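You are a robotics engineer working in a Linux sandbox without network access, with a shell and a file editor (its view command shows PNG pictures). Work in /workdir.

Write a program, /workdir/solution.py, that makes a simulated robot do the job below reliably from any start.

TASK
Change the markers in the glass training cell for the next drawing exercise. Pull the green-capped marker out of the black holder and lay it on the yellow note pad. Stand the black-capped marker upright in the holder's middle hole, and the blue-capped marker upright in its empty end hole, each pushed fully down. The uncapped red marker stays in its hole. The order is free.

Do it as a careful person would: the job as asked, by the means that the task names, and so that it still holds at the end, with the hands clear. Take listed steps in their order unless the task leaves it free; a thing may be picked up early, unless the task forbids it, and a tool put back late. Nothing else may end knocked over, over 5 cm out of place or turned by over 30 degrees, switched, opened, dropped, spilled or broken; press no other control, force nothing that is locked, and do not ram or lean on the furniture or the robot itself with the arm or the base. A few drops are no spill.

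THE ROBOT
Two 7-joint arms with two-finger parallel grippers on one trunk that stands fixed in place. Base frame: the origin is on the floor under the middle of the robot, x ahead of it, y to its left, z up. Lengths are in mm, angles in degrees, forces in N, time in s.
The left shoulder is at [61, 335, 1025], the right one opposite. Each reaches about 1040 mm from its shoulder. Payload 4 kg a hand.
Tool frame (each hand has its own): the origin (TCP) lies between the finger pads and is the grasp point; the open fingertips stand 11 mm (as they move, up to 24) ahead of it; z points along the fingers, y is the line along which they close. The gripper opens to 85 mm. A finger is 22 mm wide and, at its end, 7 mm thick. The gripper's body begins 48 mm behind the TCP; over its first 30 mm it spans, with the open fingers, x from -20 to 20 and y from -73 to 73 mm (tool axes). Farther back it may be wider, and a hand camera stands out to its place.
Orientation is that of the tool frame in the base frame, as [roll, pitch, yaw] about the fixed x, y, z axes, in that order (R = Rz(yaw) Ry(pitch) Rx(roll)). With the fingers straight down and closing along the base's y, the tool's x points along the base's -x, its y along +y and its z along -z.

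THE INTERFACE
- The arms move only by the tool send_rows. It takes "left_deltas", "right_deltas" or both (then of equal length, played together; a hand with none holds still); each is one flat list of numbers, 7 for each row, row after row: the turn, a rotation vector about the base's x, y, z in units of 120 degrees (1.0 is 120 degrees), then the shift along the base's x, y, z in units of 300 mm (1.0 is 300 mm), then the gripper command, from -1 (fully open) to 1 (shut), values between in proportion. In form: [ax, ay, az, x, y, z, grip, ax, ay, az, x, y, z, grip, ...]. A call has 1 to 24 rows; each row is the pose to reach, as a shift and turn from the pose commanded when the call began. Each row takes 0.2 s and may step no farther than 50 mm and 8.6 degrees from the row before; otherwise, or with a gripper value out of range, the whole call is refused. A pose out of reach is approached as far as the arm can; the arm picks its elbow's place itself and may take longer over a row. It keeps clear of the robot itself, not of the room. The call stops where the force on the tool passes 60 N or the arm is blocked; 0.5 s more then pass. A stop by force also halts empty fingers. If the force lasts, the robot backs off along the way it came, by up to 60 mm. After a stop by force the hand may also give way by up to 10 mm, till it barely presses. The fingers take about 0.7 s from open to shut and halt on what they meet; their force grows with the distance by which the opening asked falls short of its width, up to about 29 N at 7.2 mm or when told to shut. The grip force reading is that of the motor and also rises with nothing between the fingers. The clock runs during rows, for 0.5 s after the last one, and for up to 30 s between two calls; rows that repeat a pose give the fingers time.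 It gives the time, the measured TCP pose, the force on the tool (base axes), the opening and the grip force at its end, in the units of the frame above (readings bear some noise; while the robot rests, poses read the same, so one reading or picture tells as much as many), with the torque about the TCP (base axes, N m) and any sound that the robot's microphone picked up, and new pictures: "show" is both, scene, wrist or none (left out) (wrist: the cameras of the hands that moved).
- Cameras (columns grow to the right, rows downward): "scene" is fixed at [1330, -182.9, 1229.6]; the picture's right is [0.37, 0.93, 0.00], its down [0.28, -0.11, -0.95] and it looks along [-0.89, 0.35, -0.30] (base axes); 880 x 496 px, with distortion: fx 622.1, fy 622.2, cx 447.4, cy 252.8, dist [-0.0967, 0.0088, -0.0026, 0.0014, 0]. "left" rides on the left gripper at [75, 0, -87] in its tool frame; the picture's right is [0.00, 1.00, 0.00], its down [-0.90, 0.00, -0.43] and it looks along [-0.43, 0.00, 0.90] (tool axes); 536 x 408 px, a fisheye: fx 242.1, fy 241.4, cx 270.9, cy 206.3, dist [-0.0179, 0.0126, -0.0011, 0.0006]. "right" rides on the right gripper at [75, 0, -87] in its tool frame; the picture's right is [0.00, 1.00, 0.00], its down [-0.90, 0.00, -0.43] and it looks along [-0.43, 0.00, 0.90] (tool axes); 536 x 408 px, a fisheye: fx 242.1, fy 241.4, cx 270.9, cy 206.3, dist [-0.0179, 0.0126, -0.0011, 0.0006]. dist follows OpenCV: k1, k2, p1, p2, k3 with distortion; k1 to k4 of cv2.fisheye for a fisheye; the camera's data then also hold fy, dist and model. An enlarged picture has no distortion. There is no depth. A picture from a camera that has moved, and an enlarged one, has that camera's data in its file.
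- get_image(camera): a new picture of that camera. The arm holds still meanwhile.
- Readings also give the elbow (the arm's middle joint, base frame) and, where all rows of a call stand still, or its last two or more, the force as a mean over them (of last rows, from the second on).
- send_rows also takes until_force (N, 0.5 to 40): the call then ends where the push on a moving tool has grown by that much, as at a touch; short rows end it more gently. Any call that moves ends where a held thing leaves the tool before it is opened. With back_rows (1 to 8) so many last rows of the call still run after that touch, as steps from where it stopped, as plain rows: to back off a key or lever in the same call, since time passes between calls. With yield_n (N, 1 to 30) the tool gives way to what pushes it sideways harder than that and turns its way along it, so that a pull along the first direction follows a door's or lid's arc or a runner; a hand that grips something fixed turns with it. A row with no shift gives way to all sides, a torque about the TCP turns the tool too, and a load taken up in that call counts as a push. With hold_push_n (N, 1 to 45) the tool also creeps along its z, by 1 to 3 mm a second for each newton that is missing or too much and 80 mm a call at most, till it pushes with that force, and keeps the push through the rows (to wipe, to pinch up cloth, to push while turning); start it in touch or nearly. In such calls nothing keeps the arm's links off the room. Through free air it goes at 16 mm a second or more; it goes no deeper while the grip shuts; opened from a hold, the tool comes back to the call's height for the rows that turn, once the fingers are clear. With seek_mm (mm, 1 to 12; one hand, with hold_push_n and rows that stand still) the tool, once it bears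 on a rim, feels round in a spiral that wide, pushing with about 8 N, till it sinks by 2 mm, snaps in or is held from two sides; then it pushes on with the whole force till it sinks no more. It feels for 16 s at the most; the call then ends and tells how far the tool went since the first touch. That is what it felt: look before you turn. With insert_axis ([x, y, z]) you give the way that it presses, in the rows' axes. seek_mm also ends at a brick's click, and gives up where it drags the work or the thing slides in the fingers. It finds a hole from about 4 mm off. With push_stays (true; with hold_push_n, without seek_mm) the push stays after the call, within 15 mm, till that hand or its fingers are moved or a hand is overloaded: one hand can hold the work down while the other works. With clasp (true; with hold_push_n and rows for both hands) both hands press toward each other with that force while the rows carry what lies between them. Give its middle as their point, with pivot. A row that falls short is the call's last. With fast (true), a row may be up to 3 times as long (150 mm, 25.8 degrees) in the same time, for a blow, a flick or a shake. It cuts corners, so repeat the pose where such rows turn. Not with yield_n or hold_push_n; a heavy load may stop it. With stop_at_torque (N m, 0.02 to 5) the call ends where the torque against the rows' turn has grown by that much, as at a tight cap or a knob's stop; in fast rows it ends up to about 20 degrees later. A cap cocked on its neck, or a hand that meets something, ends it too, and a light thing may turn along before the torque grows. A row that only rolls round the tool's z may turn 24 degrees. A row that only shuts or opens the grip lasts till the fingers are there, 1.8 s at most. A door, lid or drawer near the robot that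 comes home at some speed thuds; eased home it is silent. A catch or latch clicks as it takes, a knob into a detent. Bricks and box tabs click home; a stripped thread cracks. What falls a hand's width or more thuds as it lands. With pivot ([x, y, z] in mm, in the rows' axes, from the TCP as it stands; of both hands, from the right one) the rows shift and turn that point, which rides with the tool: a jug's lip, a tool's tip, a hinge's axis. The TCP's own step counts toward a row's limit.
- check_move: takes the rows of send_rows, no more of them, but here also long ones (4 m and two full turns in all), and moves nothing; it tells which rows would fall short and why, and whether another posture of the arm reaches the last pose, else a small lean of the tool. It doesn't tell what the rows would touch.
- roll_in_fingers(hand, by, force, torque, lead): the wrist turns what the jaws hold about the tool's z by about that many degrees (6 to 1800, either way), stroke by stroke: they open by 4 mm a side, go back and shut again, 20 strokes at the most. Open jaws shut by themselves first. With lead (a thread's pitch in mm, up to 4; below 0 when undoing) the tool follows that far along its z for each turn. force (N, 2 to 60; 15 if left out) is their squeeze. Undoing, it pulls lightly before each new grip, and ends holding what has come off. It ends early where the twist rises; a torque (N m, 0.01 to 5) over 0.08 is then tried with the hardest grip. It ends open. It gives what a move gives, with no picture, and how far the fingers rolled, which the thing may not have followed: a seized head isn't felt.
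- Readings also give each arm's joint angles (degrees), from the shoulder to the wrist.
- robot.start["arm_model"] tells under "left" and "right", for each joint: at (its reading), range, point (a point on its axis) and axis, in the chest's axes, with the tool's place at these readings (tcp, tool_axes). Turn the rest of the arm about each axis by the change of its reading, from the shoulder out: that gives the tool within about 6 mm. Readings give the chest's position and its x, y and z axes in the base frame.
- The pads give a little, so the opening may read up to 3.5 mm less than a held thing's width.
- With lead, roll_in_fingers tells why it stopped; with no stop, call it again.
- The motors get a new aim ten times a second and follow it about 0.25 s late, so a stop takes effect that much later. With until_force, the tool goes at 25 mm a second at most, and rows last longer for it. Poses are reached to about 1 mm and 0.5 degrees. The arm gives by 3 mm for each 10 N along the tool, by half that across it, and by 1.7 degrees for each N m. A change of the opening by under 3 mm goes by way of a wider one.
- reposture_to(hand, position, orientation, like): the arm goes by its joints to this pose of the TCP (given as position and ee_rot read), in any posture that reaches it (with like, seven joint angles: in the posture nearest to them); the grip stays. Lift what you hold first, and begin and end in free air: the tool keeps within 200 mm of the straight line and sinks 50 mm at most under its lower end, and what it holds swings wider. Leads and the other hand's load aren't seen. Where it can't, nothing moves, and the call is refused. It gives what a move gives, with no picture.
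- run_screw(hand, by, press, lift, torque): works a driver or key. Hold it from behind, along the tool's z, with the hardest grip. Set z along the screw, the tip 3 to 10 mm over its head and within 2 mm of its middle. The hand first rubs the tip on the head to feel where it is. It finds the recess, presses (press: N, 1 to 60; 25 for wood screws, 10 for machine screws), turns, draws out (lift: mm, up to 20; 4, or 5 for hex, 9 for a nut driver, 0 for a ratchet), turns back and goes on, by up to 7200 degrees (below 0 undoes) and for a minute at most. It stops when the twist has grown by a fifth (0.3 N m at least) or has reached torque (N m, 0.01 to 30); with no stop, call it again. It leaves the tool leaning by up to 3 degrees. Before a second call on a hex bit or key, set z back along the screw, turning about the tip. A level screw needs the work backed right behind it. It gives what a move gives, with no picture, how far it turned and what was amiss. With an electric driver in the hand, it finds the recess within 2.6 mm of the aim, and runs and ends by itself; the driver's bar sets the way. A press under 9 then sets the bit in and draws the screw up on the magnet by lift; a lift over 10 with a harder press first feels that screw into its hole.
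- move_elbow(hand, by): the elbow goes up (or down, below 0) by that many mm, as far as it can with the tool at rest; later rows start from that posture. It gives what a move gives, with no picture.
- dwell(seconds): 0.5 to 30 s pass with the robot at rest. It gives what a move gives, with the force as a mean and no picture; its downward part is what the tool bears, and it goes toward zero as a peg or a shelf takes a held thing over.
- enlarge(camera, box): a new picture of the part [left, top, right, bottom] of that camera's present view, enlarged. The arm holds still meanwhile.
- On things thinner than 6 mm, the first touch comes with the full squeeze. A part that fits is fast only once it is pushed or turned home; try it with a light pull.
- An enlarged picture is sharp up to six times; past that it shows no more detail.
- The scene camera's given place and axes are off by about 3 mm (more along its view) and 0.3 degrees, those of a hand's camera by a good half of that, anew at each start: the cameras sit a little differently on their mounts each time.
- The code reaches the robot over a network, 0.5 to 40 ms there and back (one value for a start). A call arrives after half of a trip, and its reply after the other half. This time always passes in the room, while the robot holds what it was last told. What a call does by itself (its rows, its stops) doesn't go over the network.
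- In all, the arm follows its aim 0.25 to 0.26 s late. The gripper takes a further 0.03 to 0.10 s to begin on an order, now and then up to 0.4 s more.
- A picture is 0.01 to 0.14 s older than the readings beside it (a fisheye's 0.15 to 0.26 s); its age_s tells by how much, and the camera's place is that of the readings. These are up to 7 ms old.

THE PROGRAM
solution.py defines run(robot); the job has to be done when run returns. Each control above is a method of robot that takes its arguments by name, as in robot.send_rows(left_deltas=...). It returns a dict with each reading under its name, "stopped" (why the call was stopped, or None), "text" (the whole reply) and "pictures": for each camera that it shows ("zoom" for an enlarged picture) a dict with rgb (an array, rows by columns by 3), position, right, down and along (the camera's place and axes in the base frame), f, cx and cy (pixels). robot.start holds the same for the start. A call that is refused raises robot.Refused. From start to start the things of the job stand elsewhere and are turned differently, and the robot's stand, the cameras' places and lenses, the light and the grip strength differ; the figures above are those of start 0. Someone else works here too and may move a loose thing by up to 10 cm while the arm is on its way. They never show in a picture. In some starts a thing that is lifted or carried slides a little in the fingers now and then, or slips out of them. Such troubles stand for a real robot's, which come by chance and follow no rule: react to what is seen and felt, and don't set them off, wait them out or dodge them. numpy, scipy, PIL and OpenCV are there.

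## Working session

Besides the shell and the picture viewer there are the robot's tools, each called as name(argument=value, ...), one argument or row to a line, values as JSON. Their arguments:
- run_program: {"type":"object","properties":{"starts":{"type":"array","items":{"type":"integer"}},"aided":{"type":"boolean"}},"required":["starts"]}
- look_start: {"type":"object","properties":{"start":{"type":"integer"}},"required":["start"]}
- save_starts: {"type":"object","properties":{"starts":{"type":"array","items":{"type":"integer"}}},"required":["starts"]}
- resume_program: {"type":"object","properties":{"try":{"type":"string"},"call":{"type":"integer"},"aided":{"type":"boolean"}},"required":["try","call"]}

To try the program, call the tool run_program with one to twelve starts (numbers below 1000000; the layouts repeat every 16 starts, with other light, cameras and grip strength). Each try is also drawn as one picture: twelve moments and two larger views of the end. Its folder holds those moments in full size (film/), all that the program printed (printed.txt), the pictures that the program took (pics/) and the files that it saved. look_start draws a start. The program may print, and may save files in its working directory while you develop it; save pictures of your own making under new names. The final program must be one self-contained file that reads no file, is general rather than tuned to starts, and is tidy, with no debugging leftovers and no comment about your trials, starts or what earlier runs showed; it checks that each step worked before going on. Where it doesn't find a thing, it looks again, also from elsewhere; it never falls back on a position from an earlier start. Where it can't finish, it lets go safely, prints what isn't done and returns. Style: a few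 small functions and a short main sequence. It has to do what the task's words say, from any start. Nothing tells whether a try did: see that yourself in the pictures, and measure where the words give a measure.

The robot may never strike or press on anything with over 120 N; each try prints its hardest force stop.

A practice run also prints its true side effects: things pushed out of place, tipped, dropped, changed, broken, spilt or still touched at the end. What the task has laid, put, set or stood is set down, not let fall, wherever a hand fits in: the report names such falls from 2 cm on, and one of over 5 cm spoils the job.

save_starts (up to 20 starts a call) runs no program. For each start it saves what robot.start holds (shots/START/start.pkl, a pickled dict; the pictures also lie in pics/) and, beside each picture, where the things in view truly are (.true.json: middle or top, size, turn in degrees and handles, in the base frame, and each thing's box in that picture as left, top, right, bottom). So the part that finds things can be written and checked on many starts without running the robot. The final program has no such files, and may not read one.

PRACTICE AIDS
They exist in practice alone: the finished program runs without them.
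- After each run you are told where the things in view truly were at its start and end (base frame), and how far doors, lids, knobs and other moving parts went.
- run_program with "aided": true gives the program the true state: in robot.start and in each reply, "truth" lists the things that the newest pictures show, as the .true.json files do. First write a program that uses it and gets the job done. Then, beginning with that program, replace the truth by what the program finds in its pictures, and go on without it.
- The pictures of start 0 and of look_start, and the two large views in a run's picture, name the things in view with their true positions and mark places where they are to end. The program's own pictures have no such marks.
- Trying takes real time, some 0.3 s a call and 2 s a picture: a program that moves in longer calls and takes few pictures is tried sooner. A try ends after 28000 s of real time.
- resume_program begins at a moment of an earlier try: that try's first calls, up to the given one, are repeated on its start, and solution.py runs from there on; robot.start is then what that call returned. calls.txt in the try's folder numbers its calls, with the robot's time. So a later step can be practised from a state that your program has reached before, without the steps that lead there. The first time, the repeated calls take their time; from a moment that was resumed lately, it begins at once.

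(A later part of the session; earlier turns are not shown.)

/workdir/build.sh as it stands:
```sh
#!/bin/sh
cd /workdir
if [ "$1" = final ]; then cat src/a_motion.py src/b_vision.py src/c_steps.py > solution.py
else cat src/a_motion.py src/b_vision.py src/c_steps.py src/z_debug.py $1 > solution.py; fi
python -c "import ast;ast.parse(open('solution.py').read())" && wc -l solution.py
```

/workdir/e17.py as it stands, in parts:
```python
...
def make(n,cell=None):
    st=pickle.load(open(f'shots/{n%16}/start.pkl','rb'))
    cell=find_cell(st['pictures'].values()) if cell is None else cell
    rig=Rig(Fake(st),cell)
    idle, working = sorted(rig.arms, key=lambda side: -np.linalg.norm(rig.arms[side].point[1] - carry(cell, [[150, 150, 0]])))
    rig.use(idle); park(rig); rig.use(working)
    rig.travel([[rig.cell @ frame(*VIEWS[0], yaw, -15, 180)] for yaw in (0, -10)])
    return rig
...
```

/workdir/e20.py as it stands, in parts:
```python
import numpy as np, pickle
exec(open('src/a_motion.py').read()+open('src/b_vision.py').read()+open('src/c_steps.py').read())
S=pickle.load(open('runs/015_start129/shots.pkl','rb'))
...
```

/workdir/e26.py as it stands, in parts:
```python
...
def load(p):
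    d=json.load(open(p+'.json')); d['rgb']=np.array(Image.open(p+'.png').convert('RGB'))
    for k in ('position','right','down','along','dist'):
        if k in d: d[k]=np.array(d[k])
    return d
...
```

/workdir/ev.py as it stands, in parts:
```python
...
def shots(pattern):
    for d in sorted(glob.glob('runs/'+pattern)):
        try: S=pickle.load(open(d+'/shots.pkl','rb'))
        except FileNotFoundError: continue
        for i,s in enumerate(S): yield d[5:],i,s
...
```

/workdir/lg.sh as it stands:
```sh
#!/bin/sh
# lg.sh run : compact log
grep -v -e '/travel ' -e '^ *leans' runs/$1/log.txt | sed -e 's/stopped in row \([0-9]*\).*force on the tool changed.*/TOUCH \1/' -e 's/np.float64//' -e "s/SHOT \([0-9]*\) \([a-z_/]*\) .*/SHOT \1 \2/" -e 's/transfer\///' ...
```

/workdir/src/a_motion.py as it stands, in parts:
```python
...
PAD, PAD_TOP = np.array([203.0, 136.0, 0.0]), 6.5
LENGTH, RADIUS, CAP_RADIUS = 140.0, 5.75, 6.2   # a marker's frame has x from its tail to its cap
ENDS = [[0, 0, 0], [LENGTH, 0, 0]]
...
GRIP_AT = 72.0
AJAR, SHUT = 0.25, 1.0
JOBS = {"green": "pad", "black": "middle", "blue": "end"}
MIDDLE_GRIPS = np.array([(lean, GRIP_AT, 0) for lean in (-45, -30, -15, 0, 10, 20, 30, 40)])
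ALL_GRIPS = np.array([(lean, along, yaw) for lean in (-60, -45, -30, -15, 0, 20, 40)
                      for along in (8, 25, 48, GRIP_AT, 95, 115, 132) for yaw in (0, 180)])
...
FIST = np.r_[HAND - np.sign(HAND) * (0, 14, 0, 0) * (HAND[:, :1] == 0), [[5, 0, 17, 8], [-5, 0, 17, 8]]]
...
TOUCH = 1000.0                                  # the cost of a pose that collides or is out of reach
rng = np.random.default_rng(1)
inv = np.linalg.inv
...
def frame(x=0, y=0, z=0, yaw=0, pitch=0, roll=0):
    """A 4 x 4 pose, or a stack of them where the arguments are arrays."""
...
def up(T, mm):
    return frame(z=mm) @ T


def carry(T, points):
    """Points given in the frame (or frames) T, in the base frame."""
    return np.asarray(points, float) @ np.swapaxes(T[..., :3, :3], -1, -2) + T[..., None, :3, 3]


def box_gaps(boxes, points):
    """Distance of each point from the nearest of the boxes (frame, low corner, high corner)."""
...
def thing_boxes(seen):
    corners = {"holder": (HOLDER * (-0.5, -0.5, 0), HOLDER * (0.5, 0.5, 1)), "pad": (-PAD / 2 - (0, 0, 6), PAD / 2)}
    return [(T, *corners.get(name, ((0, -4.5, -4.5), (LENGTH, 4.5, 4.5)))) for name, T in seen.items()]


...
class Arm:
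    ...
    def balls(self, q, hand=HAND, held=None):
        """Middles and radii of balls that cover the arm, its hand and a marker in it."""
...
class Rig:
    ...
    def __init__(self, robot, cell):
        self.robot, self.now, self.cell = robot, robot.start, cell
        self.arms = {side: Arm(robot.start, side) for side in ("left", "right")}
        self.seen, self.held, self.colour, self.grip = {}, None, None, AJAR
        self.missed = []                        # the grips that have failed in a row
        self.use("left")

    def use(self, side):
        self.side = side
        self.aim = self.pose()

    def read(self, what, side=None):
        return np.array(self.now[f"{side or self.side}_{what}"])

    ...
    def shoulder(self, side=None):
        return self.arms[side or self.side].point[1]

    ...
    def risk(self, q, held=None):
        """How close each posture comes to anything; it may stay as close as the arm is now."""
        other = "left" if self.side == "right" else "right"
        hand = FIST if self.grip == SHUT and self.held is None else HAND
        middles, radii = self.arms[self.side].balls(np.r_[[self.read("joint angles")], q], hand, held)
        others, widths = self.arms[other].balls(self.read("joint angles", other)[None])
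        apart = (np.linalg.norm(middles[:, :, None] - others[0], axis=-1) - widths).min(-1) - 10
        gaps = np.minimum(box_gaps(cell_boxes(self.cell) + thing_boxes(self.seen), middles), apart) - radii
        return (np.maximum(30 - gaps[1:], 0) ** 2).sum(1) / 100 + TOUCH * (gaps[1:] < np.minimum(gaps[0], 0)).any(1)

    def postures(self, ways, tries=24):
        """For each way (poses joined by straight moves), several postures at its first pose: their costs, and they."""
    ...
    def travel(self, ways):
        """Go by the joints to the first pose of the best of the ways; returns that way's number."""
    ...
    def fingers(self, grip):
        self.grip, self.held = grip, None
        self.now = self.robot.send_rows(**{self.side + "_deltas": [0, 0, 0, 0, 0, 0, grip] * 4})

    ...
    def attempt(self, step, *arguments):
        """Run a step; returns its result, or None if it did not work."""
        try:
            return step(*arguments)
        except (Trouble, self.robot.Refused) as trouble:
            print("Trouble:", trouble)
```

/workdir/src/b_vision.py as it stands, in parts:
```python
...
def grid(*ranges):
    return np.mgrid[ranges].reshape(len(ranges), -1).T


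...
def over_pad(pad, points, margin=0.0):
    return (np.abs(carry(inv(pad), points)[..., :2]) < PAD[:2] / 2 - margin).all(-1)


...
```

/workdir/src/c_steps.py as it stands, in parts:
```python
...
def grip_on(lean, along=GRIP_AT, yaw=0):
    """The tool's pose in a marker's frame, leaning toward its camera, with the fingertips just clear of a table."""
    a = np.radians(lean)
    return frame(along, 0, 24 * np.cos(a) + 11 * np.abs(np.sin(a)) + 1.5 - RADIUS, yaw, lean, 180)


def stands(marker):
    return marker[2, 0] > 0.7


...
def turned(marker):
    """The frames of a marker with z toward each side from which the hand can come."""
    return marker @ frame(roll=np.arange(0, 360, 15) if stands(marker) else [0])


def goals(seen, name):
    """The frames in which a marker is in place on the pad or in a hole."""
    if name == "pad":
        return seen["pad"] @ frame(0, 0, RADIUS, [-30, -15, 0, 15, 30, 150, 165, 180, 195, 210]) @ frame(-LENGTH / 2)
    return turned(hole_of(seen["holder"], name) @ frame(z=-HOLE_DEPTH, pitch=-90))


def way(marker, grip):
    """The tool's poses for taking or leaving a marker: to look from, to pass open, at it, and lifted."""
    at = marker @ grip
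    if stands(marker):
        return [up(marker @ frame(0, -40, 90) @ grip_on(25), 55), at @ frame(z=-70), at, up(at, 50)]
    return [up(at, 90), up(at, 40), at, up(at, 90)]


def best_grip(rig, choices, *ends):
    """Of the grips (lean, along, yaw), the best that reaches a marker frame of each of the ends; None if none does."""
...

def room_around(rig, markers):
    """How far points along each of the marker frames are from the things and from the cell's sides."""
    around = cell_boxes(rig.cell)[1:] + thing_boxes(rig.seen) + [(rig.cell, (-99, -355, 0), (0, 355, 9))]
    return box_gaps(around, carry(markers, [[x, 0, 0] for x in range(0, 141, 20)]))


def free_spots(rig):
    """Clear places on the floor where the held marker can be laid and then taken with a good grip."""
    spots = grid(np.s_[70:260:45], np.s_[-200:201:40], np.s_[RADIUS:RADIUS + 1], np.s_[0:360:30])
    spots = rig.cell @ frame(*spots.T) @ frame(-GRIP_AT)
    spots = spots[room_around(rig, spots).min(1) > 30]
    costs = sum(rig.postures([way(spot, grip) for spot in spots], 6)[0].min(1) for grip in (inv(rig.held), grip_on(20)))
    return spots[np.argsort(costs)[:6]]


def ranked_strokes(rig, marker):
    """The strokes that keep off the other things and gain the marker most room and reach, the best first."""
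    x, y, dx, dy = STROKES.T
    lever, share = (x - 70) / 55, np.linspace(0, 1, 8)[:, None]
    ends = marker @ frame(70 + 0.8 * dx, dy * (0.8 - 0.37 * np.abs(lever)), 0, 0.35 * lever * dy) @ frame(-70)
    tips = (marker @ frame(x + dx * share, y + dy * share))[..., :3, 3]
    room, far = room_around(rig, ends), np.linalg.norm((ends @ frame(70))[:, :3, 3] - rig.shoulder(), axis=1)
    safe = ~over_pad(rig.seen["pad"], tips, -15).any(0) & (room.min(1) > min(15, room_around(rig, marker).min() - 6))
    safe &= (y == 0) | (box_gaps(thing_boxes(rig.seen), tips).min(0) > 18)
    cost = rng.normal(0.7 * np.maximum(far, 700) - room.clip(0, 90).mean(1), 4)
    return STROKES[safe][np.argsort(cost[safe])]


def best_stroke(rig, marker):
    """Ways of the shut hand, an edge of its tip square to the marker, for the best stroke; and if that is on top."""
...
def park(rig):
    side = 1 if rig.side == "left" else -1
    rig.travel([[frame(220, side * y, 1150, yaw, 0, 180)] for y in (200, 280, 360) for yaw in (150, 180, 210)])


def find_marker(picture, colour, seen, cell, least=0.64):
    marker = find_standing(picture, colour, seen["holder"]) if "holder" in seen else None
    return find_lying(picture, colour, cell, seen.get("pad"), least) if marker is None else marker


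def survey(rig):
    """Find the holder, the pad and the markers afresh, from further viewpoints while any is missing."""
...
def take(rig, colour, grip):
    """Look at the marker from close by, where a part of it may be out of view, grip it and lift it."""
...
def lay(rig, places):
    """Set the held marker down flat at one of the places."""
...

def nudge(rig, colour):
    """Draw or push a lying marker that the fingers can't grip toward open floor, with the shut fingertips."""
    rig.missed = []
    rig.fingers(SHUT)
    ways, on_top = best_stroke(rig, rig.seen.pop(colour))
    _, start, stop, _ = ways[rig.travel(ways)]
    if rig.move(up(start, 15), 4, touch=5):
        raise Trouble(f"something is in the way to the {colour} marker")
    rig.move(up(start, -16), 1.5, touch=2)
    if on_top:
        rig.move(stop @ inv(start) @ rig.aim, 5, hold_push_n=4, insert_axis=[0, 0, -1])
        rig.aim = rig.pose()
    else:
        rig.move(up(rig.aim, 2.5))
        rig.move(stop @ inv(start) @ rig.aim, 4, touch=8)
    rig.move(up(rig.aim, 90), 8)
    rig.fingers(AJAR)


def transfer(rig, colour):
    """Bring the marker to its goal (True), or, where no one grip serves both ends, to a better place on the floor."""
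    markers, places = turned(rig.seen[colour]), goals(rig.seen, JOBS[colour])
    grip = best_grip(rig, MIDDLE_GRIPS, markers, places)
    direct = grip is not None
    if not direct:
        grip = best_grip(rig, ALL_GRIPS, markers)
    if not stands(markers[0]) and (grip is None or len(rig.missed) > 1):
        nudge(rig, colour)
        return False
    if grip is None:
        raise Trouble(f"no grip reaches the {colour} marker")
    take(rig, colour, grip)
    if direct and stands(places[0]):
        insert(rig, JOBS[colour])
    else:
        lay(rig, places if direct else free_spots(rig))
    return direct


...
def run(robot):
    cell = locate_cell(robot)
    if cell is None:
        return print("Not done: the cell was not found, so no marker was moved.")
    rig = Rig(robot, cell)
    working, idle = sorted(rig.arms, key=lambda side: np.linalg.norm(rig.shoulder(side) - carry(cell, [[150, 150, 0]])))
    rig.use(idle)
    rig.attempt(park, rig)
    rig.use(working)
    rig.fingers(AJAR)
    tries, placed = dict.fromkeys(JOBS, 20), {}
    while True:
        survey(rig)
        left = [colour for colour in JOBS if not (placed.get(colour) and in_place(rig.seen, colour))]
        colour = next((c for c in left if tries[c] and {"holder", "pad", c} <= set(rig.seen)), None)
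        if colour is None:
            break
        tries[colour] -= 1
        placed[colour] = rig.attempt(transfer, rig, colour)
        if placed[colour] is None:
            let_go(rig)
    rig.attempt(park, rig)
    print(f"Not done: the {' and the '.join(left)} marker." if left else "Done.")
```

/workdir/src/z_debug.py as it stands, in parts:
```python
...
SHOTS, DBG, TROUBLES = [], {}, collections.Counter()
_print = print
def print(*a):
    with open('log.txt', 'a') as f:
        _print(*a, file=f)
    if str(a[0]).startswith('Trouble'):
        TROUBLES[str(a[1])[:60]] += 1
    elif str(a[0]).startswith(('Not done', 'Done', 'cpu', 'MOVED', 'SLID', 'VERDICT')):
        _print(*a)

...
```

```bash
cd /workdir; python - <<'E'
p='src/a_motion.py'; s=open(p).read()
s=s.replace('''        self.missed = []                        # the grips that have failed in a row
        self.use("left")
''','''        self.missed = []                        # the grips that have failed in a row
        self.side = self.main = self.nearer(cell @ frame(150, 150))
        self.use(self.other())
''')
s=s.replace('''    def read(self, what, side=None):''','''    def other(self):
        return "left" if self.side == "right" else "right"

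    def nearer(self, T):
        return min(self.arms, key=lambda side: np.linalg.norm(self.shoulder(side) - T[:3, 3]))

    def read(self, what, side=None):''')
s=s.replace('''        other = "left" if self.side == "right" else "right"
        hand = FIST''','''        hand = FIST''')
s=s.replace('''self.arms[other].balls(self.read("joint angles", other)[None])''','''self.arms[self.other()].balls(self.read("joint angles", self.other())[None])''')
open(p,'w').write(s)

p='src/c_steps.py'; s=open(p).read()
s=s.replace('''def room_around(rig, markers):''','''def choose_grip(rig, marker, places):
    """A grip on the marker, or None, and whether it also serves at one of the places."""
    grip = best_grip(rig, MIDDLE_GRIPS, turned(marker), places)
    return (best_grip(rig, ALL_GRIPS, turned(marker)), False) if grip is None else (grip, True)


def room_around(rig, markers):''')
s=s.replace('''    """Clear places on the floor where the held marker can be laid and then taken with a good grip."""''',
'''    """Clear places on the floor where the held marker can be laid and the main arm can then grip it well."""''')
s=s.replace('''    costs = sum(rig.postures([way(spot, grip) for spot in spots], 6)[0].min(1) for grip in (inv(rig.held), grip_on(20)))
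''','''    costs = 0
    for side, grip in ((rig.main, grip_on(20)), (rig.side, inv(rig.held))):
        rig.use(side)
        costs = np.minimum(costs, TOUCH / 2) + rig.postures([way(spot, grip) for spot in spots], 6)[0].min(1)
''')
s=s.replace('''def find_marker(picture''','''def change_to(rig, side):
    """Go on with that arm, the other one being parked first."""
    if side != rig.side:
        rig.attempt(park, rig)
        rig.use(side)
        rig.fingers(AJAR)


def find_marker(picture''',1)
old=s[s.index("    markers, places = turned(rig.seen[colour]), goals("):s.index("        nudge(rig, colour)\n")]
s=s.replace(old,'''    marker, places = rig.seen[colour], goals(rig.seen, JOBS[colour])
    grip, direct = choose_grip(rig, marker, places)
    if grip is None and rig.nearer(marker @ frame(GRIP_AT)) != rig.side:
        change_to(rig, rig.other())
        grip, direct = choose_grip(rig, marker, places)
    if not stands(marker) and (grip is None or len(rig.missed) > 1):
''')
old=s[s.index("    working, idle = sorted("):s.index("    tries, placed =")]
s=s.replace(old,'')
s=s.replace('''    while True:
        survey(rig)''','''    while True:
        change_to(rig, rig.main)
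        survey(rig)''')
open(p,'w').write(s)
E
sed -n '/^def transfer/,$p' src/c_steps.py
cat > e27.py <<'E'
from e17 import *
import collections
def layouts():
    out={}
    for d in sorted(glob.glob('runs/01[1-57]_start*/shots.pkl')):
        n=int(d.split('start')[1].split('/')[0])%16
        if n in out: continue
        S=[s for s in pickle.load(open(d,'rb')) if len(s['seen'])==6]
        if S: out[n]=(S[0]['cell'],S[0]['seen'])
    return out
import os
if not os.path.exists('/tmp/lay.pkl'): pickle.dump(layouts(),open('/tmp/lay.pkl','wb'))
L=pickle.load(open('/tmp/lay.pkl','rb'))
if __name__=='__main__':
  r=np.random.default_rng(int(sys.argv[1])); res=collections.Counter(); stuck=[]
  for n in sorted(L)[int(sys.argv[1])%2::2]:
    cell,seen=L[n]; rig=make(n,cell); rig.seen={k:v for k,v in seen.items() if k!='green'}; main=rig.side
    o=make(n,cell); park(o); o.use(o.other()); o.seen=rig.seen
    line=[]
    for k in range(14):
        m=seen['pad']@frame(*r.normal(0,(55,50)),0,r.uniform(0,360))
        m=up(m,RADIUS-PAD_TOP*(not over_pad(seen['pad'],m[None,:3,3])[0]))@frame(-GRIP_AT)
        c=carry(inv(cell),carry(m,ENDS))
        if (c[:,0]<6).any() or (c[:,0]>322).any() or (abs(c[:,1])>302).any(): continue
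        if best_grip(rig,ALL_GRIPS,turned(m)) is not None: t='main'
        elif best_grip(o,ALL_GRIPS,turned(m)) is not None: t='other' if rig.nearer(m@frame(GRIP_AT))!=main else 'other-far'
        else: t='none'; stuck.append((n,m))
        res[t]+=1; line.append(t)
    print(n,seen['pad'][:2,3],collections.Counter(line),flush=True)
  print(res); pickle.dump(stuck,open(f'/tmp/stuck{sys.argv[1]}.pkl','wb'))
E
python -c "import e27;print(sorted(e27.L))"; (OMP_NUM_THREADS=1 python e27.py 0 > /tmp/a1.txt 2>&1 & OMP_NUM_THREADS=1 python e27.py 1 > /tmp/a2.txt 2>&1; wait); cat /tmp/a1.txt /tmp/a2.txt
```

```text
def transfer(rig, colour):
    """Bring the marker to its goal (True), or, where no one grip serves both ends, to a better place on the floor."""
    marker, places = rig.seen[colour], goals(rig.seen, JOBS[colour])
    grip, direct = choose_grip(rig, marker, places)
    if grip is None and rig.nearer(marker @ frame(GRIP_AT)) != rig.side:
        change_to(rig, rig.other())
        grip, direct = choose_grip(rig, marker, places)
    if not stands(marker) and (grip is None or len(rig.missed) > 1):
        nudge(rig, colour)
        return False
    if grip is None:
        raise Trouble(f"no grip reaches the {colour} marker")
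    take(rig, colour, grip)
    if direct and stands(places[0]):
        insert(rig, JOBS[colour])
    else:
        lay(rig, places if direct else free_spots(rig))
    return direct


def let_go(rig):
    """Get the hand clear and empty after a trouble; a marker still in it is set down on the floor."""
    if not rig.holds():
        rig.fingers(AJAR)
    if rig.aim[2, 3] < FLOOR + 160:
        rig.attempt(rig.move, up(rig.aim, 55), 6)
    for _ in range(3):
        if rig.holds():
            rig.attempt(lay, rig, free_spots(rig))
    if rig.holds():
        rig.attempt(rig.move, up(rig.aim, FLOOR - rig.aim[2, 3]), 3, 3)
    rig.fingers(AJAR)


def run(robot):
    cell = locate_cell(robot)
    if cell is None:
        return print("Not done: the cell was not found, so no marker was moved.")
    rig = Rig(robot, cell)
    tries, placed = dict.fromkeys(JOBS, 20), {}
    while True:
        change_to(rig, rig.main)
        survey(rig)
        left = [colour for colour in JOBS if not (placed.get(colour) and in_place(rig.seen, colour))]
        colour = next((c for c in left if tries[c] and {"holder", "pad", c} <= set(rig.seen)), None)
        if colour is None:
            break
        tries[colour] -= 1
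        placed[colour] = rig.attempt(transfer, rig, colour)
        if placed[colour] is None:
            let_go(rig)
    rig.attempt(park, rig)
    print(f"Not done: the {' and the '.join(left)} marker." if left else "Done.")
[0, 1, 2, 3, 4, 5, 6, 7, 8, 9, 10, 11, 12, 13, 14, 15]
0 [696.3 -80.3] Counter({'main': 11, 'other': 2})
2 [ 709.  -130.1] Counter({'main': 4, 'other': 4, 'none': 3})
4 [622.5 -22.5] Counter({'main': 6})
6 [ 658.9 -133.4] Counter({'main': 8, 'other': 1})
8 [782.9 -94.6] Counter({'main': 8, 'other': 4})
10 [ 424.  -482.6] Counter({'main': 12})
12 [624.2   8.1] Counter({'main': 10})
14 [688.3 -67.6] Counter({'main': 11, 'other': 2})
Counter({'main': 70, 'other': 13, 'none': 3})
1 [635.3 -35.2] Counter({'main': 13, 'other': 1})
3 [667.5  34.3] Counter({'main': 13})
5 [649.1 -38.2] Counter({'main': 10, 'other': 2})
7 [601.1 -80.2] Counter({'main': 9, 'other': 1})
9 [635.7 -87.8] Counter({'main': 5, 'other': 3})
11 [760.   17.9] Counter({'other-far': 4, 'main': 4, 'other': 2, 'none': 1})
13 [753.3  23.2] Counter({'main': 12, 'other-far': 1})
15 [602.5 -65.3] Counter({'main': 9})
Counter({'main': 75, 'other': 9, 'other-far': 5, 'none': 1})
```

```bash
cd /workdir; python - <<'E'
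p='src/c_steps.py'; s=open(p).read()
s=s.replace('''    if grip is None and rig.nearer(marker @ frame(GRIP_AT)) != rig.side:
''','''    if grip is None:
''')
s=s.replace('''        nudge(rig, colour)
        return False''','''        change_to(rig, rig.nearer(marker @ frame(GRIP_AT)))
        nudge(rig, colour)
        return False''')
open(p,'w').write(s)
E
cat > e28.py <<'E'
from e27 import *
for n,m in pickle.load(open('/tmp/stuck0.pkl','rb'))+pickle.load(open('/tmp/stuck1.pkl','rb')):
    cell,seen=L[n]; rig=make(n,cell); rig.seen={k:v for k,v in seen.items() if k!='green'}
    change_to=None
    if rig.nearer(m@frame(72))!=rig.side: park(rig); rig.use(rig.other())
    rig.grip=SHUT
    try: w,top=best_stroke(rig,m); t=(inv(m)@w[0][1]@frame(z=24))[:2,3],top
    except Trouble as e: t=e
    print(n,rig.side,'pad',carry(inv(seen['pad']),carry(m,ENDS)).ravel(),'cell',carry(inv(cell),carry(m,ENDS))[:,:2].ravel(),t)
E
python e28.py
```

```text
2 right pad [ 34.2 123.2  -0.8 -65.9  25.4  -0.8] cell [ 249.  -267.3  265.2 -128.2] (array([15. , 33.3]), np.False_)
2 right pad [134.7  12.    5.8  42.1 117.    5.8] cell [ 100.9 -244.2  238.9 -267.4] the marker is out of the hand's reach
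2 right pad [-40.4  93.3  -0.8  99.5  89.   -0.8] cell [ 288.1 -197.1  176.7 -281.8] the marker is out of the hand's reach
11 left pad [-55.5 -66.9   5.8 -68.1  72.5   5.8] cell [246.9  72.7 266.8 -65.8] the marker is out of the hand's reach
```

```bash
cd /workdir; python - <<'E'
p='src/c_steps.py'; s=open(p).read()
old=s[s.index('    safe = ~over_pad(rig.seen["pad"], tips'):s.index("    cost = rng.normal(0.7")]
s=s.replace(old,'''    solid = thing_boxes({name: T for name, T in rig.seen.items() if name != "pad"})
    safe = ~over_pad(rig.seen["pad"], tips, -15).any(0) | ((y != 0) & over_pad(rig.seen["pad"], tips[0], 10))
    safe &= (y == 0) | (box_gaps(solid, tips).min(0) > 18)
    safe &= room.min(1) > min(15, room_around(rig, marker).min() - 6)
''')
s=s.replace('''"""The strokes that keep off the other things and gain the marker most room and reach, the best first."""''',
'''"""The strokes that move nothing else, first those that gain the marker most room and reach."""''')
open(p,'w').write(s)
E
python e28.py
cat > src/u_far.py <<'E'


# ================================================================ practice harness: drop markers on the far side
_transfer = transfer


def transfer(rig, colour):
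    luck = DBG.setdefault('luck', np.random.default_rng(int(rig.robot.start['pictures']['scene']['rgb'].sum())))
    if colour in DBG.setdefault('spoilt', []) or colour == 'black':
        return _transfer(rig, colour)
    DBG['spoilt'].append(colour)
    marker = rig.seen[colour]
    spots = rig.cell @ frame(130, 20, RADIUS, np.arange(0, 360, 30)) @ frame(-70)
    grip = best_grip(rig, MIDDLE_GRIPS, turned(marker), spots)
    take(rig, colour, grip)
    seen = dict(rig.seen)
    lay(rig, spots)
    survey(rig)
    for _ in range(300):
        m = rig.cell @ frame(luck.uniform(120, 290), luck.uniform(-250, 0), RADIUS, luck.uniform(0, 360))
        m = up(m, PAD_TOP * over_pad(rig.seen['pad'], m[None, :3, 3])[0]) @ frame(-GRIP_AT)
        c = carry(inv(rig.cell), carry(m, ENDS))
        if (c[:, 0] > 315).any() or (abs(c[:, 1]) > 290).any() or (colour != 'green' and box_gaps(thing_boxes({'green': rig.seen['green']}), carry(m, [[x, 0, 0] for x in range(0, 141, 20)])).min() < 30):
            continue
        if best_grip(rig, ALL_GRIPS, turned(m)) is None:
            break
    change_to(rig, rig.other())
    grip = best_grip(rig, MIDDLE_GRIPS, turned(rig.seen[colour]), m[None])
    if grip is not None:
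        take(rig, colour, grip)
        lay(rig, m[None])
    _print('FAR', colour, c[:, :2].ravel(), grip is not None)
    return False
E
./build.sh src/u_far.py
```

```text
2 right pad [ 34.2 123.2  -0.8 -65.9  25.4  -0.8] cell [ 249.  -267.3  265.2 -128.2] (array([125. , -25.5]), np.False_)
2 right pad [134.7  12.    5.8  42.1 117.    5.8] cell [ 100.9 -244.2  238.9 -267.4] the marker is out of the hand's reach
2 right pad [-40.4  93.3  -0.8  99.5  89.   -0.8] cell [ 288.1 -197.1  176.7 -281.8] the marker is out of the hand's reach
11 left pad [-55.5 -66.9   5.8 -68.1  72.5   5.8] cell [246.9  72.7 266.8 -65.8] (array([70. , 24.1]), np.False_)
962 solution.py
```

run_program(
  starts=[162,168,169,171],
  aided=true,
)

```text
start 162: the program ran to its end; ended at 417 s after 211 calls; force stops 0; side effects: none; picture: runs/027_start162/film.png
truly, at the start (base frame, mm): green marker middle [689.0, 281.0, 943.0], turned -180.0 degrees; note pad middle [709.0, -132.0, 848.0], turned 129.0 degrees; black marker middle [622.0, 256.0, 851.0], turned 159.0 degrees; black marker holder second hole top [728.0, 282.0, 877.0], turned -179.0 degrees; blue marker middle [716.0, 122.0, 851.0], turned -90.0 degrees; black marker holder third hole top [689.0, 281.0, 877.0], turned -179.0 degrees; cell door middle [201.0, 401.0, 1227.0], turned to 105.0 degrees (shut 0.0, open 110.0); marker cap middle [605.0, 202.0, 852.0], turned 159.0 degrees; marker cap middle [689.0, 281.0, 999.0], turned -180.0 degrees
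truly, at the end (base frame, mm): green marker middle [714.0, -131.0, 857.0], turned -80.0 degrees; note pad middle [709.0, -132.0, 848.0], turned 129.0 degrees; black marker middle [728.0, 281.0, 943.0], turned -117.0 degrees; black marker holder second hole top [727.0, 282.0, 877.0], turned -179.0 degrees; blue marker middle [688.0, 280.0, 943.0], turned -105.0 degrees; black marker holder third hole top [689.0, 281.0, 877.0], turned -179.0 degrees; cell door middle [201.0, 401.0, 1227.0], turned to 105.0 degrees (shut 0.0, open 110.0); cell door handle middle [-65.0, 518.0, 1170.0], turned to 0.0 degrees (shut 0.0, open 90.0)
truly, parts that move: cell door turns from 0 (shut) to 110 (open) degrees: 105 at the start, 105 to 105 on the way, 105 at the end; toy car wheel turns from 0 (shut) to 360 (open) degrees: 0 at the start, 0 to 0 on the way, 0 at the end; toy car wheel turns from 0 (shut) to 360 (open) degrees: 0 at the start, 0 to 0 on the way, 0 at the end; toy car wheel turns from 0 (shut) to 360 (open) degrees: 0 at the start, 0 to 0 on the way, 0 at the end; cell door handle turns from 0 (shut) to 90 (open) degrees: 0 at the start, 0 to 0 on the way, 0 at the end
FAR green [ 248.2  -64.3  159.2 -172.4] False
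FAR blue [ 249.6 -246.9  109.7 -242. ] False
Done.
VERDICT tilt black 0.0 blue 0.0 green-pad [5. 1. 9.]
cpu 62 {}

start 168: the program ran to its end; ended at 512 s after 266 calls; force stops 0; side effects: none; picture: runs/027_start168/film.png
truly, at the start (base frame, mm): green marker middle [739.0, 281.0, 943.0], turned 180.0 degrees; note pad middle [783.0, -95.0, 848.0], turned -171.0 degrees; black marker middle [672.0, 255.0, 851.0], turned 159.0 degrees; black marker holder second hole top [778.0, 281.0, 877.0], turned -179.0 degrees; blue marker middle [766.0, 122.0, 851.0], turned -90.0 degrees; black marker holder third hole top [739.0, 281.0, 877.0], turned -179.0 degrees; cell door middle [251.0, 401.0, 1227.0], turned to 105.0 degrees (shut 0.0, open 110.0); cell door handle middle [-15.0, 518.0, 1170.0], turned to 0.0 degrees (shut 0.0, open 90.0); marker cap middle [655.0, 202.0, 852.0], turned 159.0 degrees
truly, at the end (base frame, mm): green marker middle [788.0, -98.0, 857.0], turned -140.0 degrees; note pad middle [783.0, -95.0, 848.0], turned -171.0 degrees; black marker middle [779.0, 283.0, 943.0], turned -114.0 degrees; black marker holder second hole top [778.0, 281.0, 877.0], turned -179.0 degrees; blue marker middle [740.0, 282.0, 943.0], turned -126.0 degrees; black marker holder third hole top [739.0, 281.0, 877.0], turned -179.0 degrees; cell door middle [251.0, 401.0, 1227.0], turned to 105.0 degrees (shut 0.0, open 110.0); cell door handle middle [-15.0, 518.0, 1170.0], turned to 0.0 degrees (shut 0.0, open 90.0)
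truly, parts that move: cell door turns from 0 (shut) to 110 (open) degrees: 105 at the start, 105 to 105 on the way, 105 at the end; cell door handle turns from 0 (shut) to 90 (open) degrees: 0 at the start, 0 to 0 on the way, 0 at the end; toy car wheel turns from 0 (shut) to 360 (open) degrees: 0 at the start, 0 to 0 on the way, 0 at the end; toy car wheel turns from 0 (shut) to 360 (open) degrees: 0 at the start, 0 to 0 on the way, 0 at the end; toy car wheel turns from 0 (shut) to 360 (open) degrees: 0 at the start, 0 to 0 on the way, 0 at the end; controller main switch turns from 0 (shut) to 90 (open) degrees: 90 at the start, 90 to 90 on the way, 90 at the end
FAR green [ 117.9 -203.2  191.8  -84.3] False
FAR blue [  77.2 -132.4  163.7  -22.3] True
Done.
VERDICT tilt black 0.0 blue 0.0 green-pad [ 5. -3.  9.]
cpu 70 {}

start 169: the program ran to its end; ended at 592 s after 315 calls; force stops 0; side effects: none; picture: runs/027_start169/film.png
truly, at the start (base frame, mm): green marker middle [739.0, 281.0, 943.0], turned 180.0 degrees; note pad middle [632.0, -90.0, 850.0], turned 103.0 degrees; black marker middle [672.0, 255.0, 851.0], turned 159.0 degrees; black marker holder second hole top [778.0, 281.0, 877.0], turned -179.0 degrees; blue marker middle [766.0, 122.0, 851.0], turned -90.0 degrees; black marker holder third hole top [739.0, 281.0, 877.0], turned -179.0 degrees; cell door middle [251.0, 401.0, 1227.0], turned to 105.0 degrees (shut 0.0, open 110.0); marker cap middle [655.0, 202.0, 852.0], turned 159.0 degrees; marker cap middle [739.0, 281.0, 999.0], turned 180.0 degrees; cell door handle middle [-15.0, 518.0, 1170.0], turned to 0.0 degrees (shut 0.0, open 90.0)
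truly, at the end (base frame, mm): green marker middle [626.0, -87.0, 859.0], turned -91.0 degrees; note pad middle [631.0, -90.0, 850.0], turned 103.0 degrees; black marker middle [779.0, 280.0, 943.0], turned 154.0 degrees; black marker holder second hole top [778.0, 281.0, 877.0], turned -179.0 degrees; blue marker middle [755.0, 221.0, 890.0], turned -57.0 degrees; black marker holder third hole top [739.0, 281.0, 877.0], turned -179.0 degrees; cell door middle [251.0, 401.0, 1227.0], turned to 105.0 degrees (shut 0.0, open 110.0); cell door handle middle [-15.0, 518.0, 1170.0], turned to 0.0 degrees (shut 0.0, open 90.0)
truly, parts that move: cell door turns from 0 (shut) to 110 (open) degrees: 105 at the start, 105 to 105 on the way, 105 at the end; cell door handle turns from 0 (shut) to 90 (open) degrees: 0 at the start, 0 to 0 on the way, 0 at the end; toy car wheel turns from 0 (shut) to 360 (open) degrees: 0 at the start, 0 to 0 on the way, 0 at the end; controller main switch turns from 0 (shut) to 90 (open) degrees: 90 at the start, 90 to 90 on the way, 90 at the end; toy car wheel turns from 0 (shut) to 360 (open) degrees: 0 at the start, 0 to 0 on the way, 0 at the end; toy car wheel turns from 0 (shut) to 360 (open) degrees: 0 at the start, 0 to 0 on the way, 0 at the end
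FAR green [ 234.9  -51.7  245.9 -191.2] False
FAR blue [ 249.3 -188.6  260.5  -49. ] False
Not done: the blue marker.
VERDICT tilt black 0.0 blue 51.6 green-pad [-5.  3.  9.]
cpu 96 {'the marker slipped out of the fingers': 4}

start 171: the program ran to its end; ended at 1179 s after 650 calls; force stops 0; side effects: none; picture: runs/027_start171/film.png
truly, at the start (base frame, mm): green marker middle [739.0, 281.0, 943.0], turned 180.0 degrees; note pad middle [764.0, 19.0, 848.0], turned 90.0 degrees; black marker middle [672.0, 255.0, 851.0], turned 159.0 degrees; black marker holder second hole top [778.0, 281.0, 877.0], turned -179.0 degrees; blue marker middle [766.0, 122.0, 851.0], turned -90.0 degrees; black marker holder third hole top [739.0, 281.0, 877.0], turned -179.0 degrees; cell door middle [251.0, 401.0, 1227.0], turned to 105.0 degrees (shut 0.0, open 110.0)
truly, at the end (base frame, mm): green marker middle [776.0, 20.0, 857.0], turned 83.0 degrees; note pad middle [764.0, 19.0, 848.0], turned 90.0 degrees; black marker middle [777.0, 281.0, 943.0], turned -111.0 degrees; black marker holder second hole top [778.0, 281.0, 877.0], turned -179.0 degrees; blue marker middle [629.0, -96.0, 851.0], turned -154.0 degrees; black marker holder third hole top [739.0, 281.0, 877.0], turned -179.0 degrees; cell door middle [251.0, 401.0, 1227.0], turned to 105.0 degrees (shut 0.0, open 110.0)
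truly, parts that move: cell door turns from 0 (shut) to 110 (open) degrees: 105 at the start, 105 to 105 on the way, 105 at the end; toy car wheel turns from 0 (shut) to 360 (open) degrees: 0 at the start, 0 to 0 on the way, 0 at the end; toy car wheel turns from 0 (shut) to 360 (open) degrees: 0 at the start, 0 to 0 on the way, 0 at the end; toy car wheel turns from 0 (shut) to 360 (open) degrees: 0 at the start, 0 to 0 on the way, 0 at the end; toy car wheel turns from 0 (shut) to 360 (open) degrees: 0 at the start, 0 to 0 on the way, 0 at the end; controller main switch turns from 0 (shut) to 90 (open) degrees: 90 at the start, 90 to 90 on the way, 90 at the end
FAR green [299.1 -69.9 262.7  65.3] False
MOVED green marker [768.  21. 857.] [768.  29. 857.] #148-149
FAR blue [ 132.  -237.9  202.3 -116.9] False
MOVED green marker [768.  28. 857.] [776.  21. 857.] #215-216
Not done: the blue marker.
VERDICT tilt black 0.0 blue 89.0 green-pad [12.  1.  9.]
cpu 192 {}
```

```bash
cd /workdir; sh lg.sh 027_start171 | grep -E "STROKE|MOVED|Trouble|TAKE|lying blue|release/fingers|change_to" | cut -c1-150 | head -70; sh lg.sh 027_start171 | grep -E "^#(14[5-9]|21[2-6]) " | cut -c1-150;  grep -E "^#(14[5-9]|21[2-6]) .*travel" runs/027_start171/log.txt | cut -c1-200
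```

```text
#4 t9 change_to/fingers p[ 272.4  259.6 1174.1] F[-0.1  0.4  0.3] w32.2    
     lying blue score 0.86 [702.3 121.1 850.8 842.2 126.7 850.8] ERR [ 2.3  1.4  0.9  2.3  2.  -1.6] 
TAKE green 20 @72
#33 t71 lay/release/fingers p[694.4  38.2 877.5] F[ 0.3 -0.1  0.5] w31.8    
     lying blue score 0.85 [701.9 121.7 850.8 841.8 126.8 850.8] ERR [ 1.8  2.1  0.9  1.8  2.1 -1.6] 
#50 t111 change_to/fingers p[ 219.9 -200.  1149.5] F[-0.3 -0.6  0.7] w31.5    
#53 t116 change_to/fingers p[ 219.9  199.8 1150.2] F[-0.6  0.6  0. ] w31.8    
     lying blue score 0.86 [702.4 121.  850.8 842.3 126.6 850.8] ERR [ 2.4  1.4  0.9  2.4  1.9 -1.6] 
TAKE green 20 @72
#87 t186 transfer/lay/release/fingers p[760.8  19.2 879.4] F[-0.7 -0.4 -0.1] w32.0    
     lying blue score 0.85 [701.7 121.8 850.8 841.6 126.5 850.8] ERR [ 1.7  2.2  0.9  1.7  1.9 -1.6] 
TAKE black 20 @72
#124 t266 transfer/insert/release/fingers p[761.6 264.8 948.6] F[-0.5  0.4 -0.2] w32.3    
     lying blue score 0.85 [701.9 121.7 850.8 841.8 126.6 850.8] ERR [ 1.8  2.1  0.9  1.8  2.  -1.6] 
TAKE blue -15 @72
     lying blue score 0.92 [700.2 121.3 850.8 840.2 125.  850.8] ERR [ 0.2  1.7  0.9  0.2  0.4 -1.6] 
MOVED green marker [768.  21. 857.] [768.  29. 857.] #148-149
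#149 t308 lay/release/fingers p[697.2  34.6 890.2] F[ 0.   0.5 -0.8] w32.1    
     lying blue score 0.86 [665.4 116.6 850.8 732.2  -6.5 850.8] ERR [  2.2   2.7   0.8   3.7   0.3 -26.9] 
#179 t352 change_to/fingers p[ 220.1 -200.  1149.4] F[-0.3  0.3  0. ] w31.5    
#182 t356 change_to/fingers p[ 220.2  200.2 1150.3] F[-0.5 -0.4 -0.9] w32.1    
     lying blue score 0.92 [664.1 116.3 857.2 731.7  -6.2 857.2] ERR [  0.9   2.4   7.3   3.2   0.6 -20.4] 
TAKE blue -15 @72
     lying blue score 0.94 [664.  116.9 857.2 730.3  -6.4 857.2] ERR [  0.8   3.    7.3   1.8   0.4 -20.4] 
MOVED green marker [768.  28. 857.] [776.  21. 857.] #215-216
#223 t420 transfer/lay/release/fingers p[ 631.6 -101.   878.4] F[0.3 0.7 0.5] w31.9    
     lying blue score 0.83 [ 599.1  -39.8  850.8  663.6 -164.   850.8] ERR [ 3.4  1.1  0.9  1.4  0.1 -1.6] 
TAKE blue -15 @72
     lying blue score 0.93 [ 597.6  -40.3  850.8  664.1 -163.5  850.8] ERR [ 1.9  0.6  0.9  1.9  0.6 -1.6] 
#246 t460 transfer/lay/release/fingers p[ 631.5 -102.3  873.1] F[0.3 0.2 0.2] w31.9    
     lying blue score 0.83 [ 600.1  -37.9  850.8  667.3 -160.7  850.8] ERR [ 3.8  1.8  0.9  1.6  0.6 -1.6] 
TAKE blue -15 @72
     lying blue score 0.93 [ 598.4  -38.2  850.8  667.8 -159.8  850.8] ERR [ 2.2  1.5  0.9  2.1  1.5 -1.6] 
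#269 t503 transfer/lay/release/fingers p[ 631.3 -101.5  872.2] F[-0.4 -0.5 -0.7] w32.1    
     lying blue score 0.83 [ 599.1  -36.4  850.8  664.7 -160.1  850.8] ERR [ 2.9  1.8  0.9  1.   0.7 -1.6] 
TAKE blue -15 @72
     lying blue score 0.93 [ 598.   -36.5  850.8  665.3 -159.2  850.8] ERR [ 1.8  1.7  0.9  1.6  1.6 -1.6] 
#292 t543 transfer/lay/release/fingers p[ 631.2 -102.2  872. ] F[-0.6  0.2  0.3] w32.0    
     lying blue score 0.83 [ 601.5  -37.7  850.8  666.4 -161.8  850.8] ERR [ 1.9  0.7  0.9  2.2  0.9 -1.6] 
TAKE blue -15 @72
     lying blue score 0.93 [ 600.3  -38.   850.8  667.  -161.1  850.8] ERR [ 0.7  0.5  0.9  2.8  1.6 -1.6] 
#315 t584 transfer/lay/release/fingers p[ 632.3 -102.2  872.2] F[0.4 0.4 0.5] w31.9    
     lying blue score 0.83 [ 601.4  -37.6  850.8  665.8 -161.9  850.8] ERR [ 3.7  1.3  0.9  1.6  0.2 -1.6] 
TAKE blue -15 @72
     lying blue score 0.93 [ 600.1  -37.7  850.8  666.5 -160.9  850.8] ERR [ 2.5  1.3  0.9  2.4  1.2 -1.6] 
#338 t625 transfer/lay/release/fingers p[ 632.1 -101.2  872.3] F[0.4 0.3 0.3] w32.1    
     lying blue score 0.82 [ 600.7  -36.8  850.8  666.1 -160.6  850.8] ERR [ 3.6  1.4  0.9  1.4  0.2 -1.6] 
TAKE blue -15 @72
     lying blue score 0.93 [ 599.4  -36.9  850.8  666.8 -159.6  850.8] ERR [ 2.2  1.3  0.9  2.1  1.2 -1.6] 
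#361 t666 transfer/lay/release/fingers p[ 631.9 -102.3  872.3] F[ 0.  -0.4 -0.7] w32.2    
     lying blue score 0.83 [ 600.4  -36.7  850.8  664.7 -161.1  850.8] ERR [ 3.8  1.2  0.9  1.5 -0.  -1.6] 
TAKE blue -15 @72
     lying blue score 0.93 [ 598.7  -37.3  850.8  665.7 -160.3  850.8] ERR [ 2.1  0.6  0.9  2.6  0.8 -1.6] 
#384 t708 transfer/lay/release/fingers p[ 631.8 -101.   872.2] F[ 0.  -0.1 -1. ] w32.2    
     lying blue score 0.82 [ 600.6  -36.8  850.8  665.8 -160.7  850.8] ERR [ 3.4  1.4  0.9  1.1  0.1 -1.6] 
TAKE blue -15 @72
     lying blue score 0.93 [ 599.1  -36.8  850.8  666.2 -159.7  850.8] ERR [ 1.9  1.4  0.9  1.5  1.1 -1.6] 
#407 t749 transfer/lay/release/fingers p[ 631.8 -101.6  872.8] F[ 0.5  0.3 -0.6] w32.0    
     lying blue score 0.83 [ 600.3  -36.8  850.8  664.7 -161.1  850.8] ERR [ 3.7  1.1  0.9  1.5 -0.  -1.6] 
TAKE blue -15 @72
     lying blue score 0.93 [ 599.4  -37.   850.8  664.9 -160.7  850.8] ERR [ 2.7  0.9  0.9  1.8  0.4 -1.6] 
#430 t790 transfer/lay/release/fingers p[ 632.5 -101.8  872.4] F[-0.4 -0.6  0.3] w31.9    
     lying blue score 0.82 [ 600.2  -37.1  850.8  665.8 -160.7  850.8] ERR [ 3.   1.1  0.9  1.1  0.1 -1.6] 
TAKE blue -15 @72
     lying blue score 0.93 [ 599.3  -37.   850.8  666.4 -159.9  850.8] ERR [ 2.1  1.2  0.9  1.7  0.9 -1.6] 
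#453 t830 transfer/lay/release/fingers p[ 631.4 -101.   873.4] F[ 0.7 -0.4  0.3] w32.0    
     lying blue score 0.83 [ 599.8  -35.1  850.8  664.6 -159.2  850.8] ERR [ 3.6  2.1  0.9  0.9  0.6 -1.6] 
TAKE blue -15 @72
     lying blue score 0.93 [ 598.6  -35.6  850.8  665.2 -158.8  850.8] ERR [ 2.5  1.6  0.9  1.5  1.  -1.6] 
#476 t871 transfer/lay/release/fingers p[ 632.1 -102.   872.3] F[ 0.6 -0.3  0.2] w32.1    
#147 t305 lay/move p[697.5  34.7 893.2] F[-0.3 -0.3  0.9] w10.3  inhand [-0.3 -0.8  0.5 -0.3 -0.2  0.7]  
#148 t306 lay/move p[697.2  34.4 890.2] F[-0.3  0.2 -0.2] w10.3  inhand [-0.4  0.  -0.7 -0.4 -0.3  2. ] TOUCH 4
#149 t308 lay/release/fingers p[697.2  34.6 890.2] F[ 0.   0.5 -0.8] w32.1    
#212 SHOT 25 transfer/take/take/look
#213 t400 transfer/take/take/move p[699.5  52.9 897.1] F[-0.3 -0.5 -0.1] w32.1    
#214 t405 transfer/take/take/move p[698.1  53.8 876.3] F[ 0.  -0.2  0.8] w32.1   TOUCH 21
#215 t406 transfer/take/take/move p[697.6  52.5 878.6] F[ 0.2  0.  -0.7] w32.1    
#216 t408 transfer/take/take/fingers p[697.5  52.5 878.7] F[-0.8 -0.2 -0.2] w11.0    
#145 t302 transfer/lay/travel p[721.5  64.3 962.3] F[ 0.7  0.6 -0.2] w10.3 q[17 52 -7 40  1 74 19] inhand [-0.5  0.4 -0.9 -0.5 -0.2  1.5]  
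#146 t304 transfer/lay/travel p[695.9  34.8 962.6] F[ 0.1 -0.2 -0.7] w10.3 q[17 51 -8 44 -3 73 39] inhand [ 0.1  0.6 -1.1  0.1 -0.8  1.6]  
```

View /workdir/runs/027_start169/film.png

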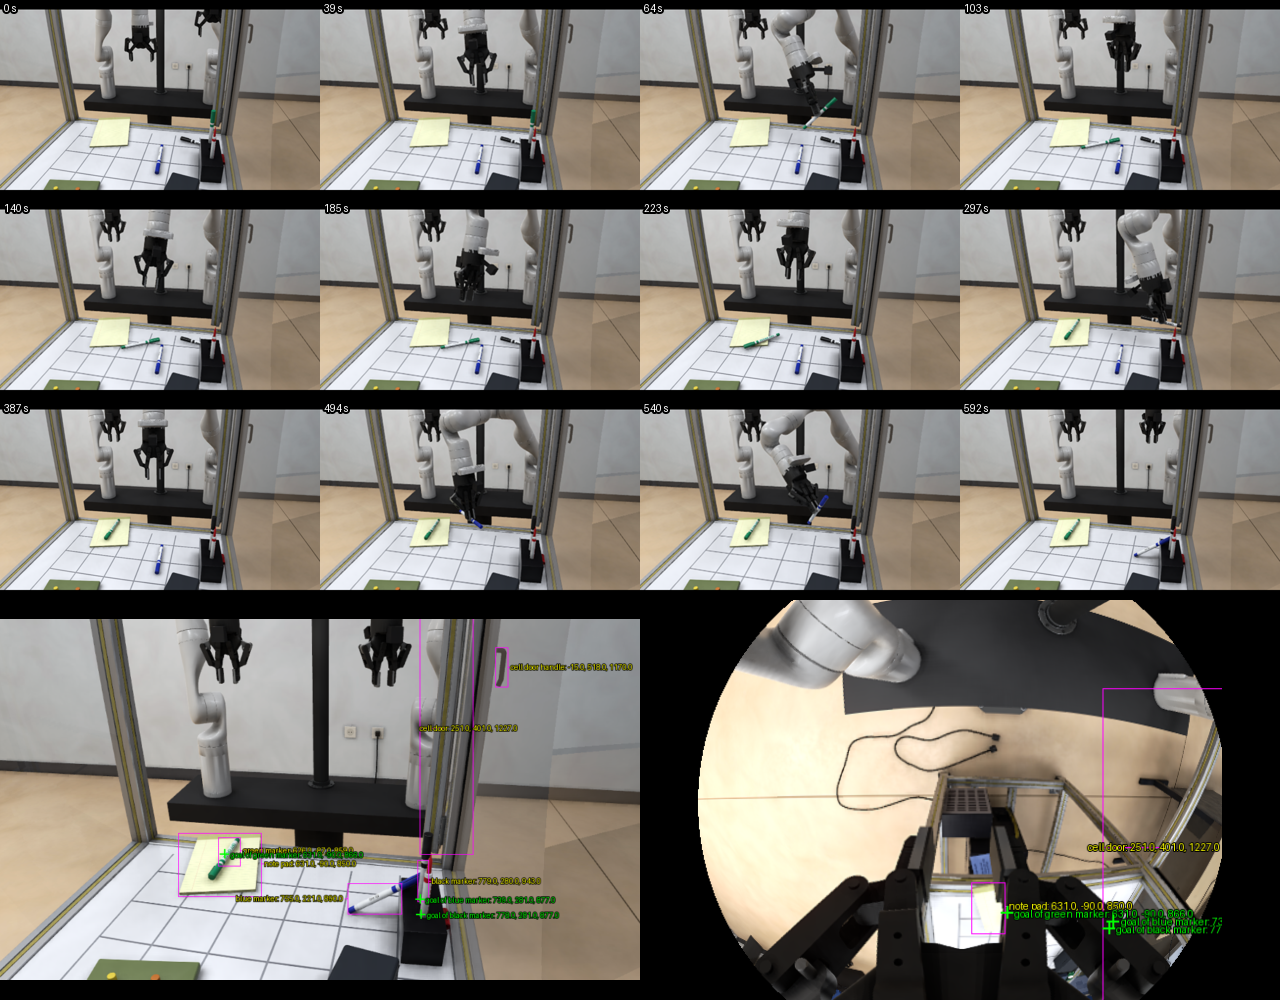

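```bash
cd /workdir; sed -i 's/    idle, working = sorted.*//; s/    rig.use(idle); park(rig); rig.use(working)/    park(rig); rig.use(rig.main)/' e17.py; cat > e29.py <<'E'
from e17 import *
S=pickle.load(open('runs/027_start171/shots.pkl','rb'))
s=S[-6]; print(s['tag'],list(s['seen']))
rig=make(171,s['cell']); rig.seen=dict(s['seen']); m=rig.seen.pop('blue'); print(carry(m,ENDS), rig.seen['pad'][:3,3])
rig.travel([way(m,grip_on(-15))]); rig.held=inv(grip_on(-15)); rig.grip=SHUT
spots = grid(np.s_[70:260:45], np.s_[-200:201:40], np.s_[RADIUS:RADIUS + 1], np.s_[0:360:30])
F = rig.cell @ frame(*spots.T) @ frame(-GRIP_AT)
ok=room_around(rig, F).min(1) > 30; F=F[ok]; spots=spots[ok]; print(len(F))
a,b=[rig.postures([way(spot, g) for spot in F], 6)[0].min(1) for g in (grip_on(20),inv(rig.held))]
for i in np.argsort(np.minimum(a,500)+b)[:14]: print(spots[i],round(a[i]),round(b[i]))
rig.held=None; rig.grip=AJAR; rig.seen['blue']=m
for g in MIDDLE_GRIPS:
    G=grip_on(*g); print(g, rig.postures([way(m,G)],60)[0].min().round(), rig.postures([way(p,G) for p in goals(rig.seen,'end')],20)[0].min().round())
E
python e29.py
```

```text
transfer/transfer/take/take/look ['holder', 'pad', 'green', 'black', 'blue', 'red']
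[[ 602.3  -36.6  850.8]
 [ 666.  -161.2  850.8]] [763.   17.8 851.5]
153
[ 70.  120.    5.8 240. ] 12 15
[ 70.  120.    5.8  60. ] 41 13
[  70.  -120.     5.8  300. ] 6178 10
[  70.  -160.     5.8  300. ] 6160 11
[ 115.  -120.     5.8  330. ] 10960 11
[205.  120.    5.8   0. ] 8185 11
[ 70.  -80.    5.8 300. ] 6136 12
[160.  120.    5.8   0. ] 17656 12
[160.  160.    5.8  30. ] 15046 12
[115.  120.    5.8   0. ] 10087 12
[115.  120.    5.8  30. ] 7238 12
[115.  160.    5.8  30. ] 9484 13
[115.  160.    5.8   0. ] 10064 13
[205.  160.    5.8  30. ] 9735 13
[-45.  72.   0.] 16.0 4990.0
[-30.  72.   0.] 14.0 3328.0
[-15.  72.   0.] 12.0 1067.0
[ 0. 72.  0.] 6097.0 7.0
[10. 72.  0.] 5108.0 5.0
[20. 72.  0.] 5128.0 6.0
[30. 72.  0.] 5120.0 5.0
[40. 72.  0.] 5121.0 5.0
```

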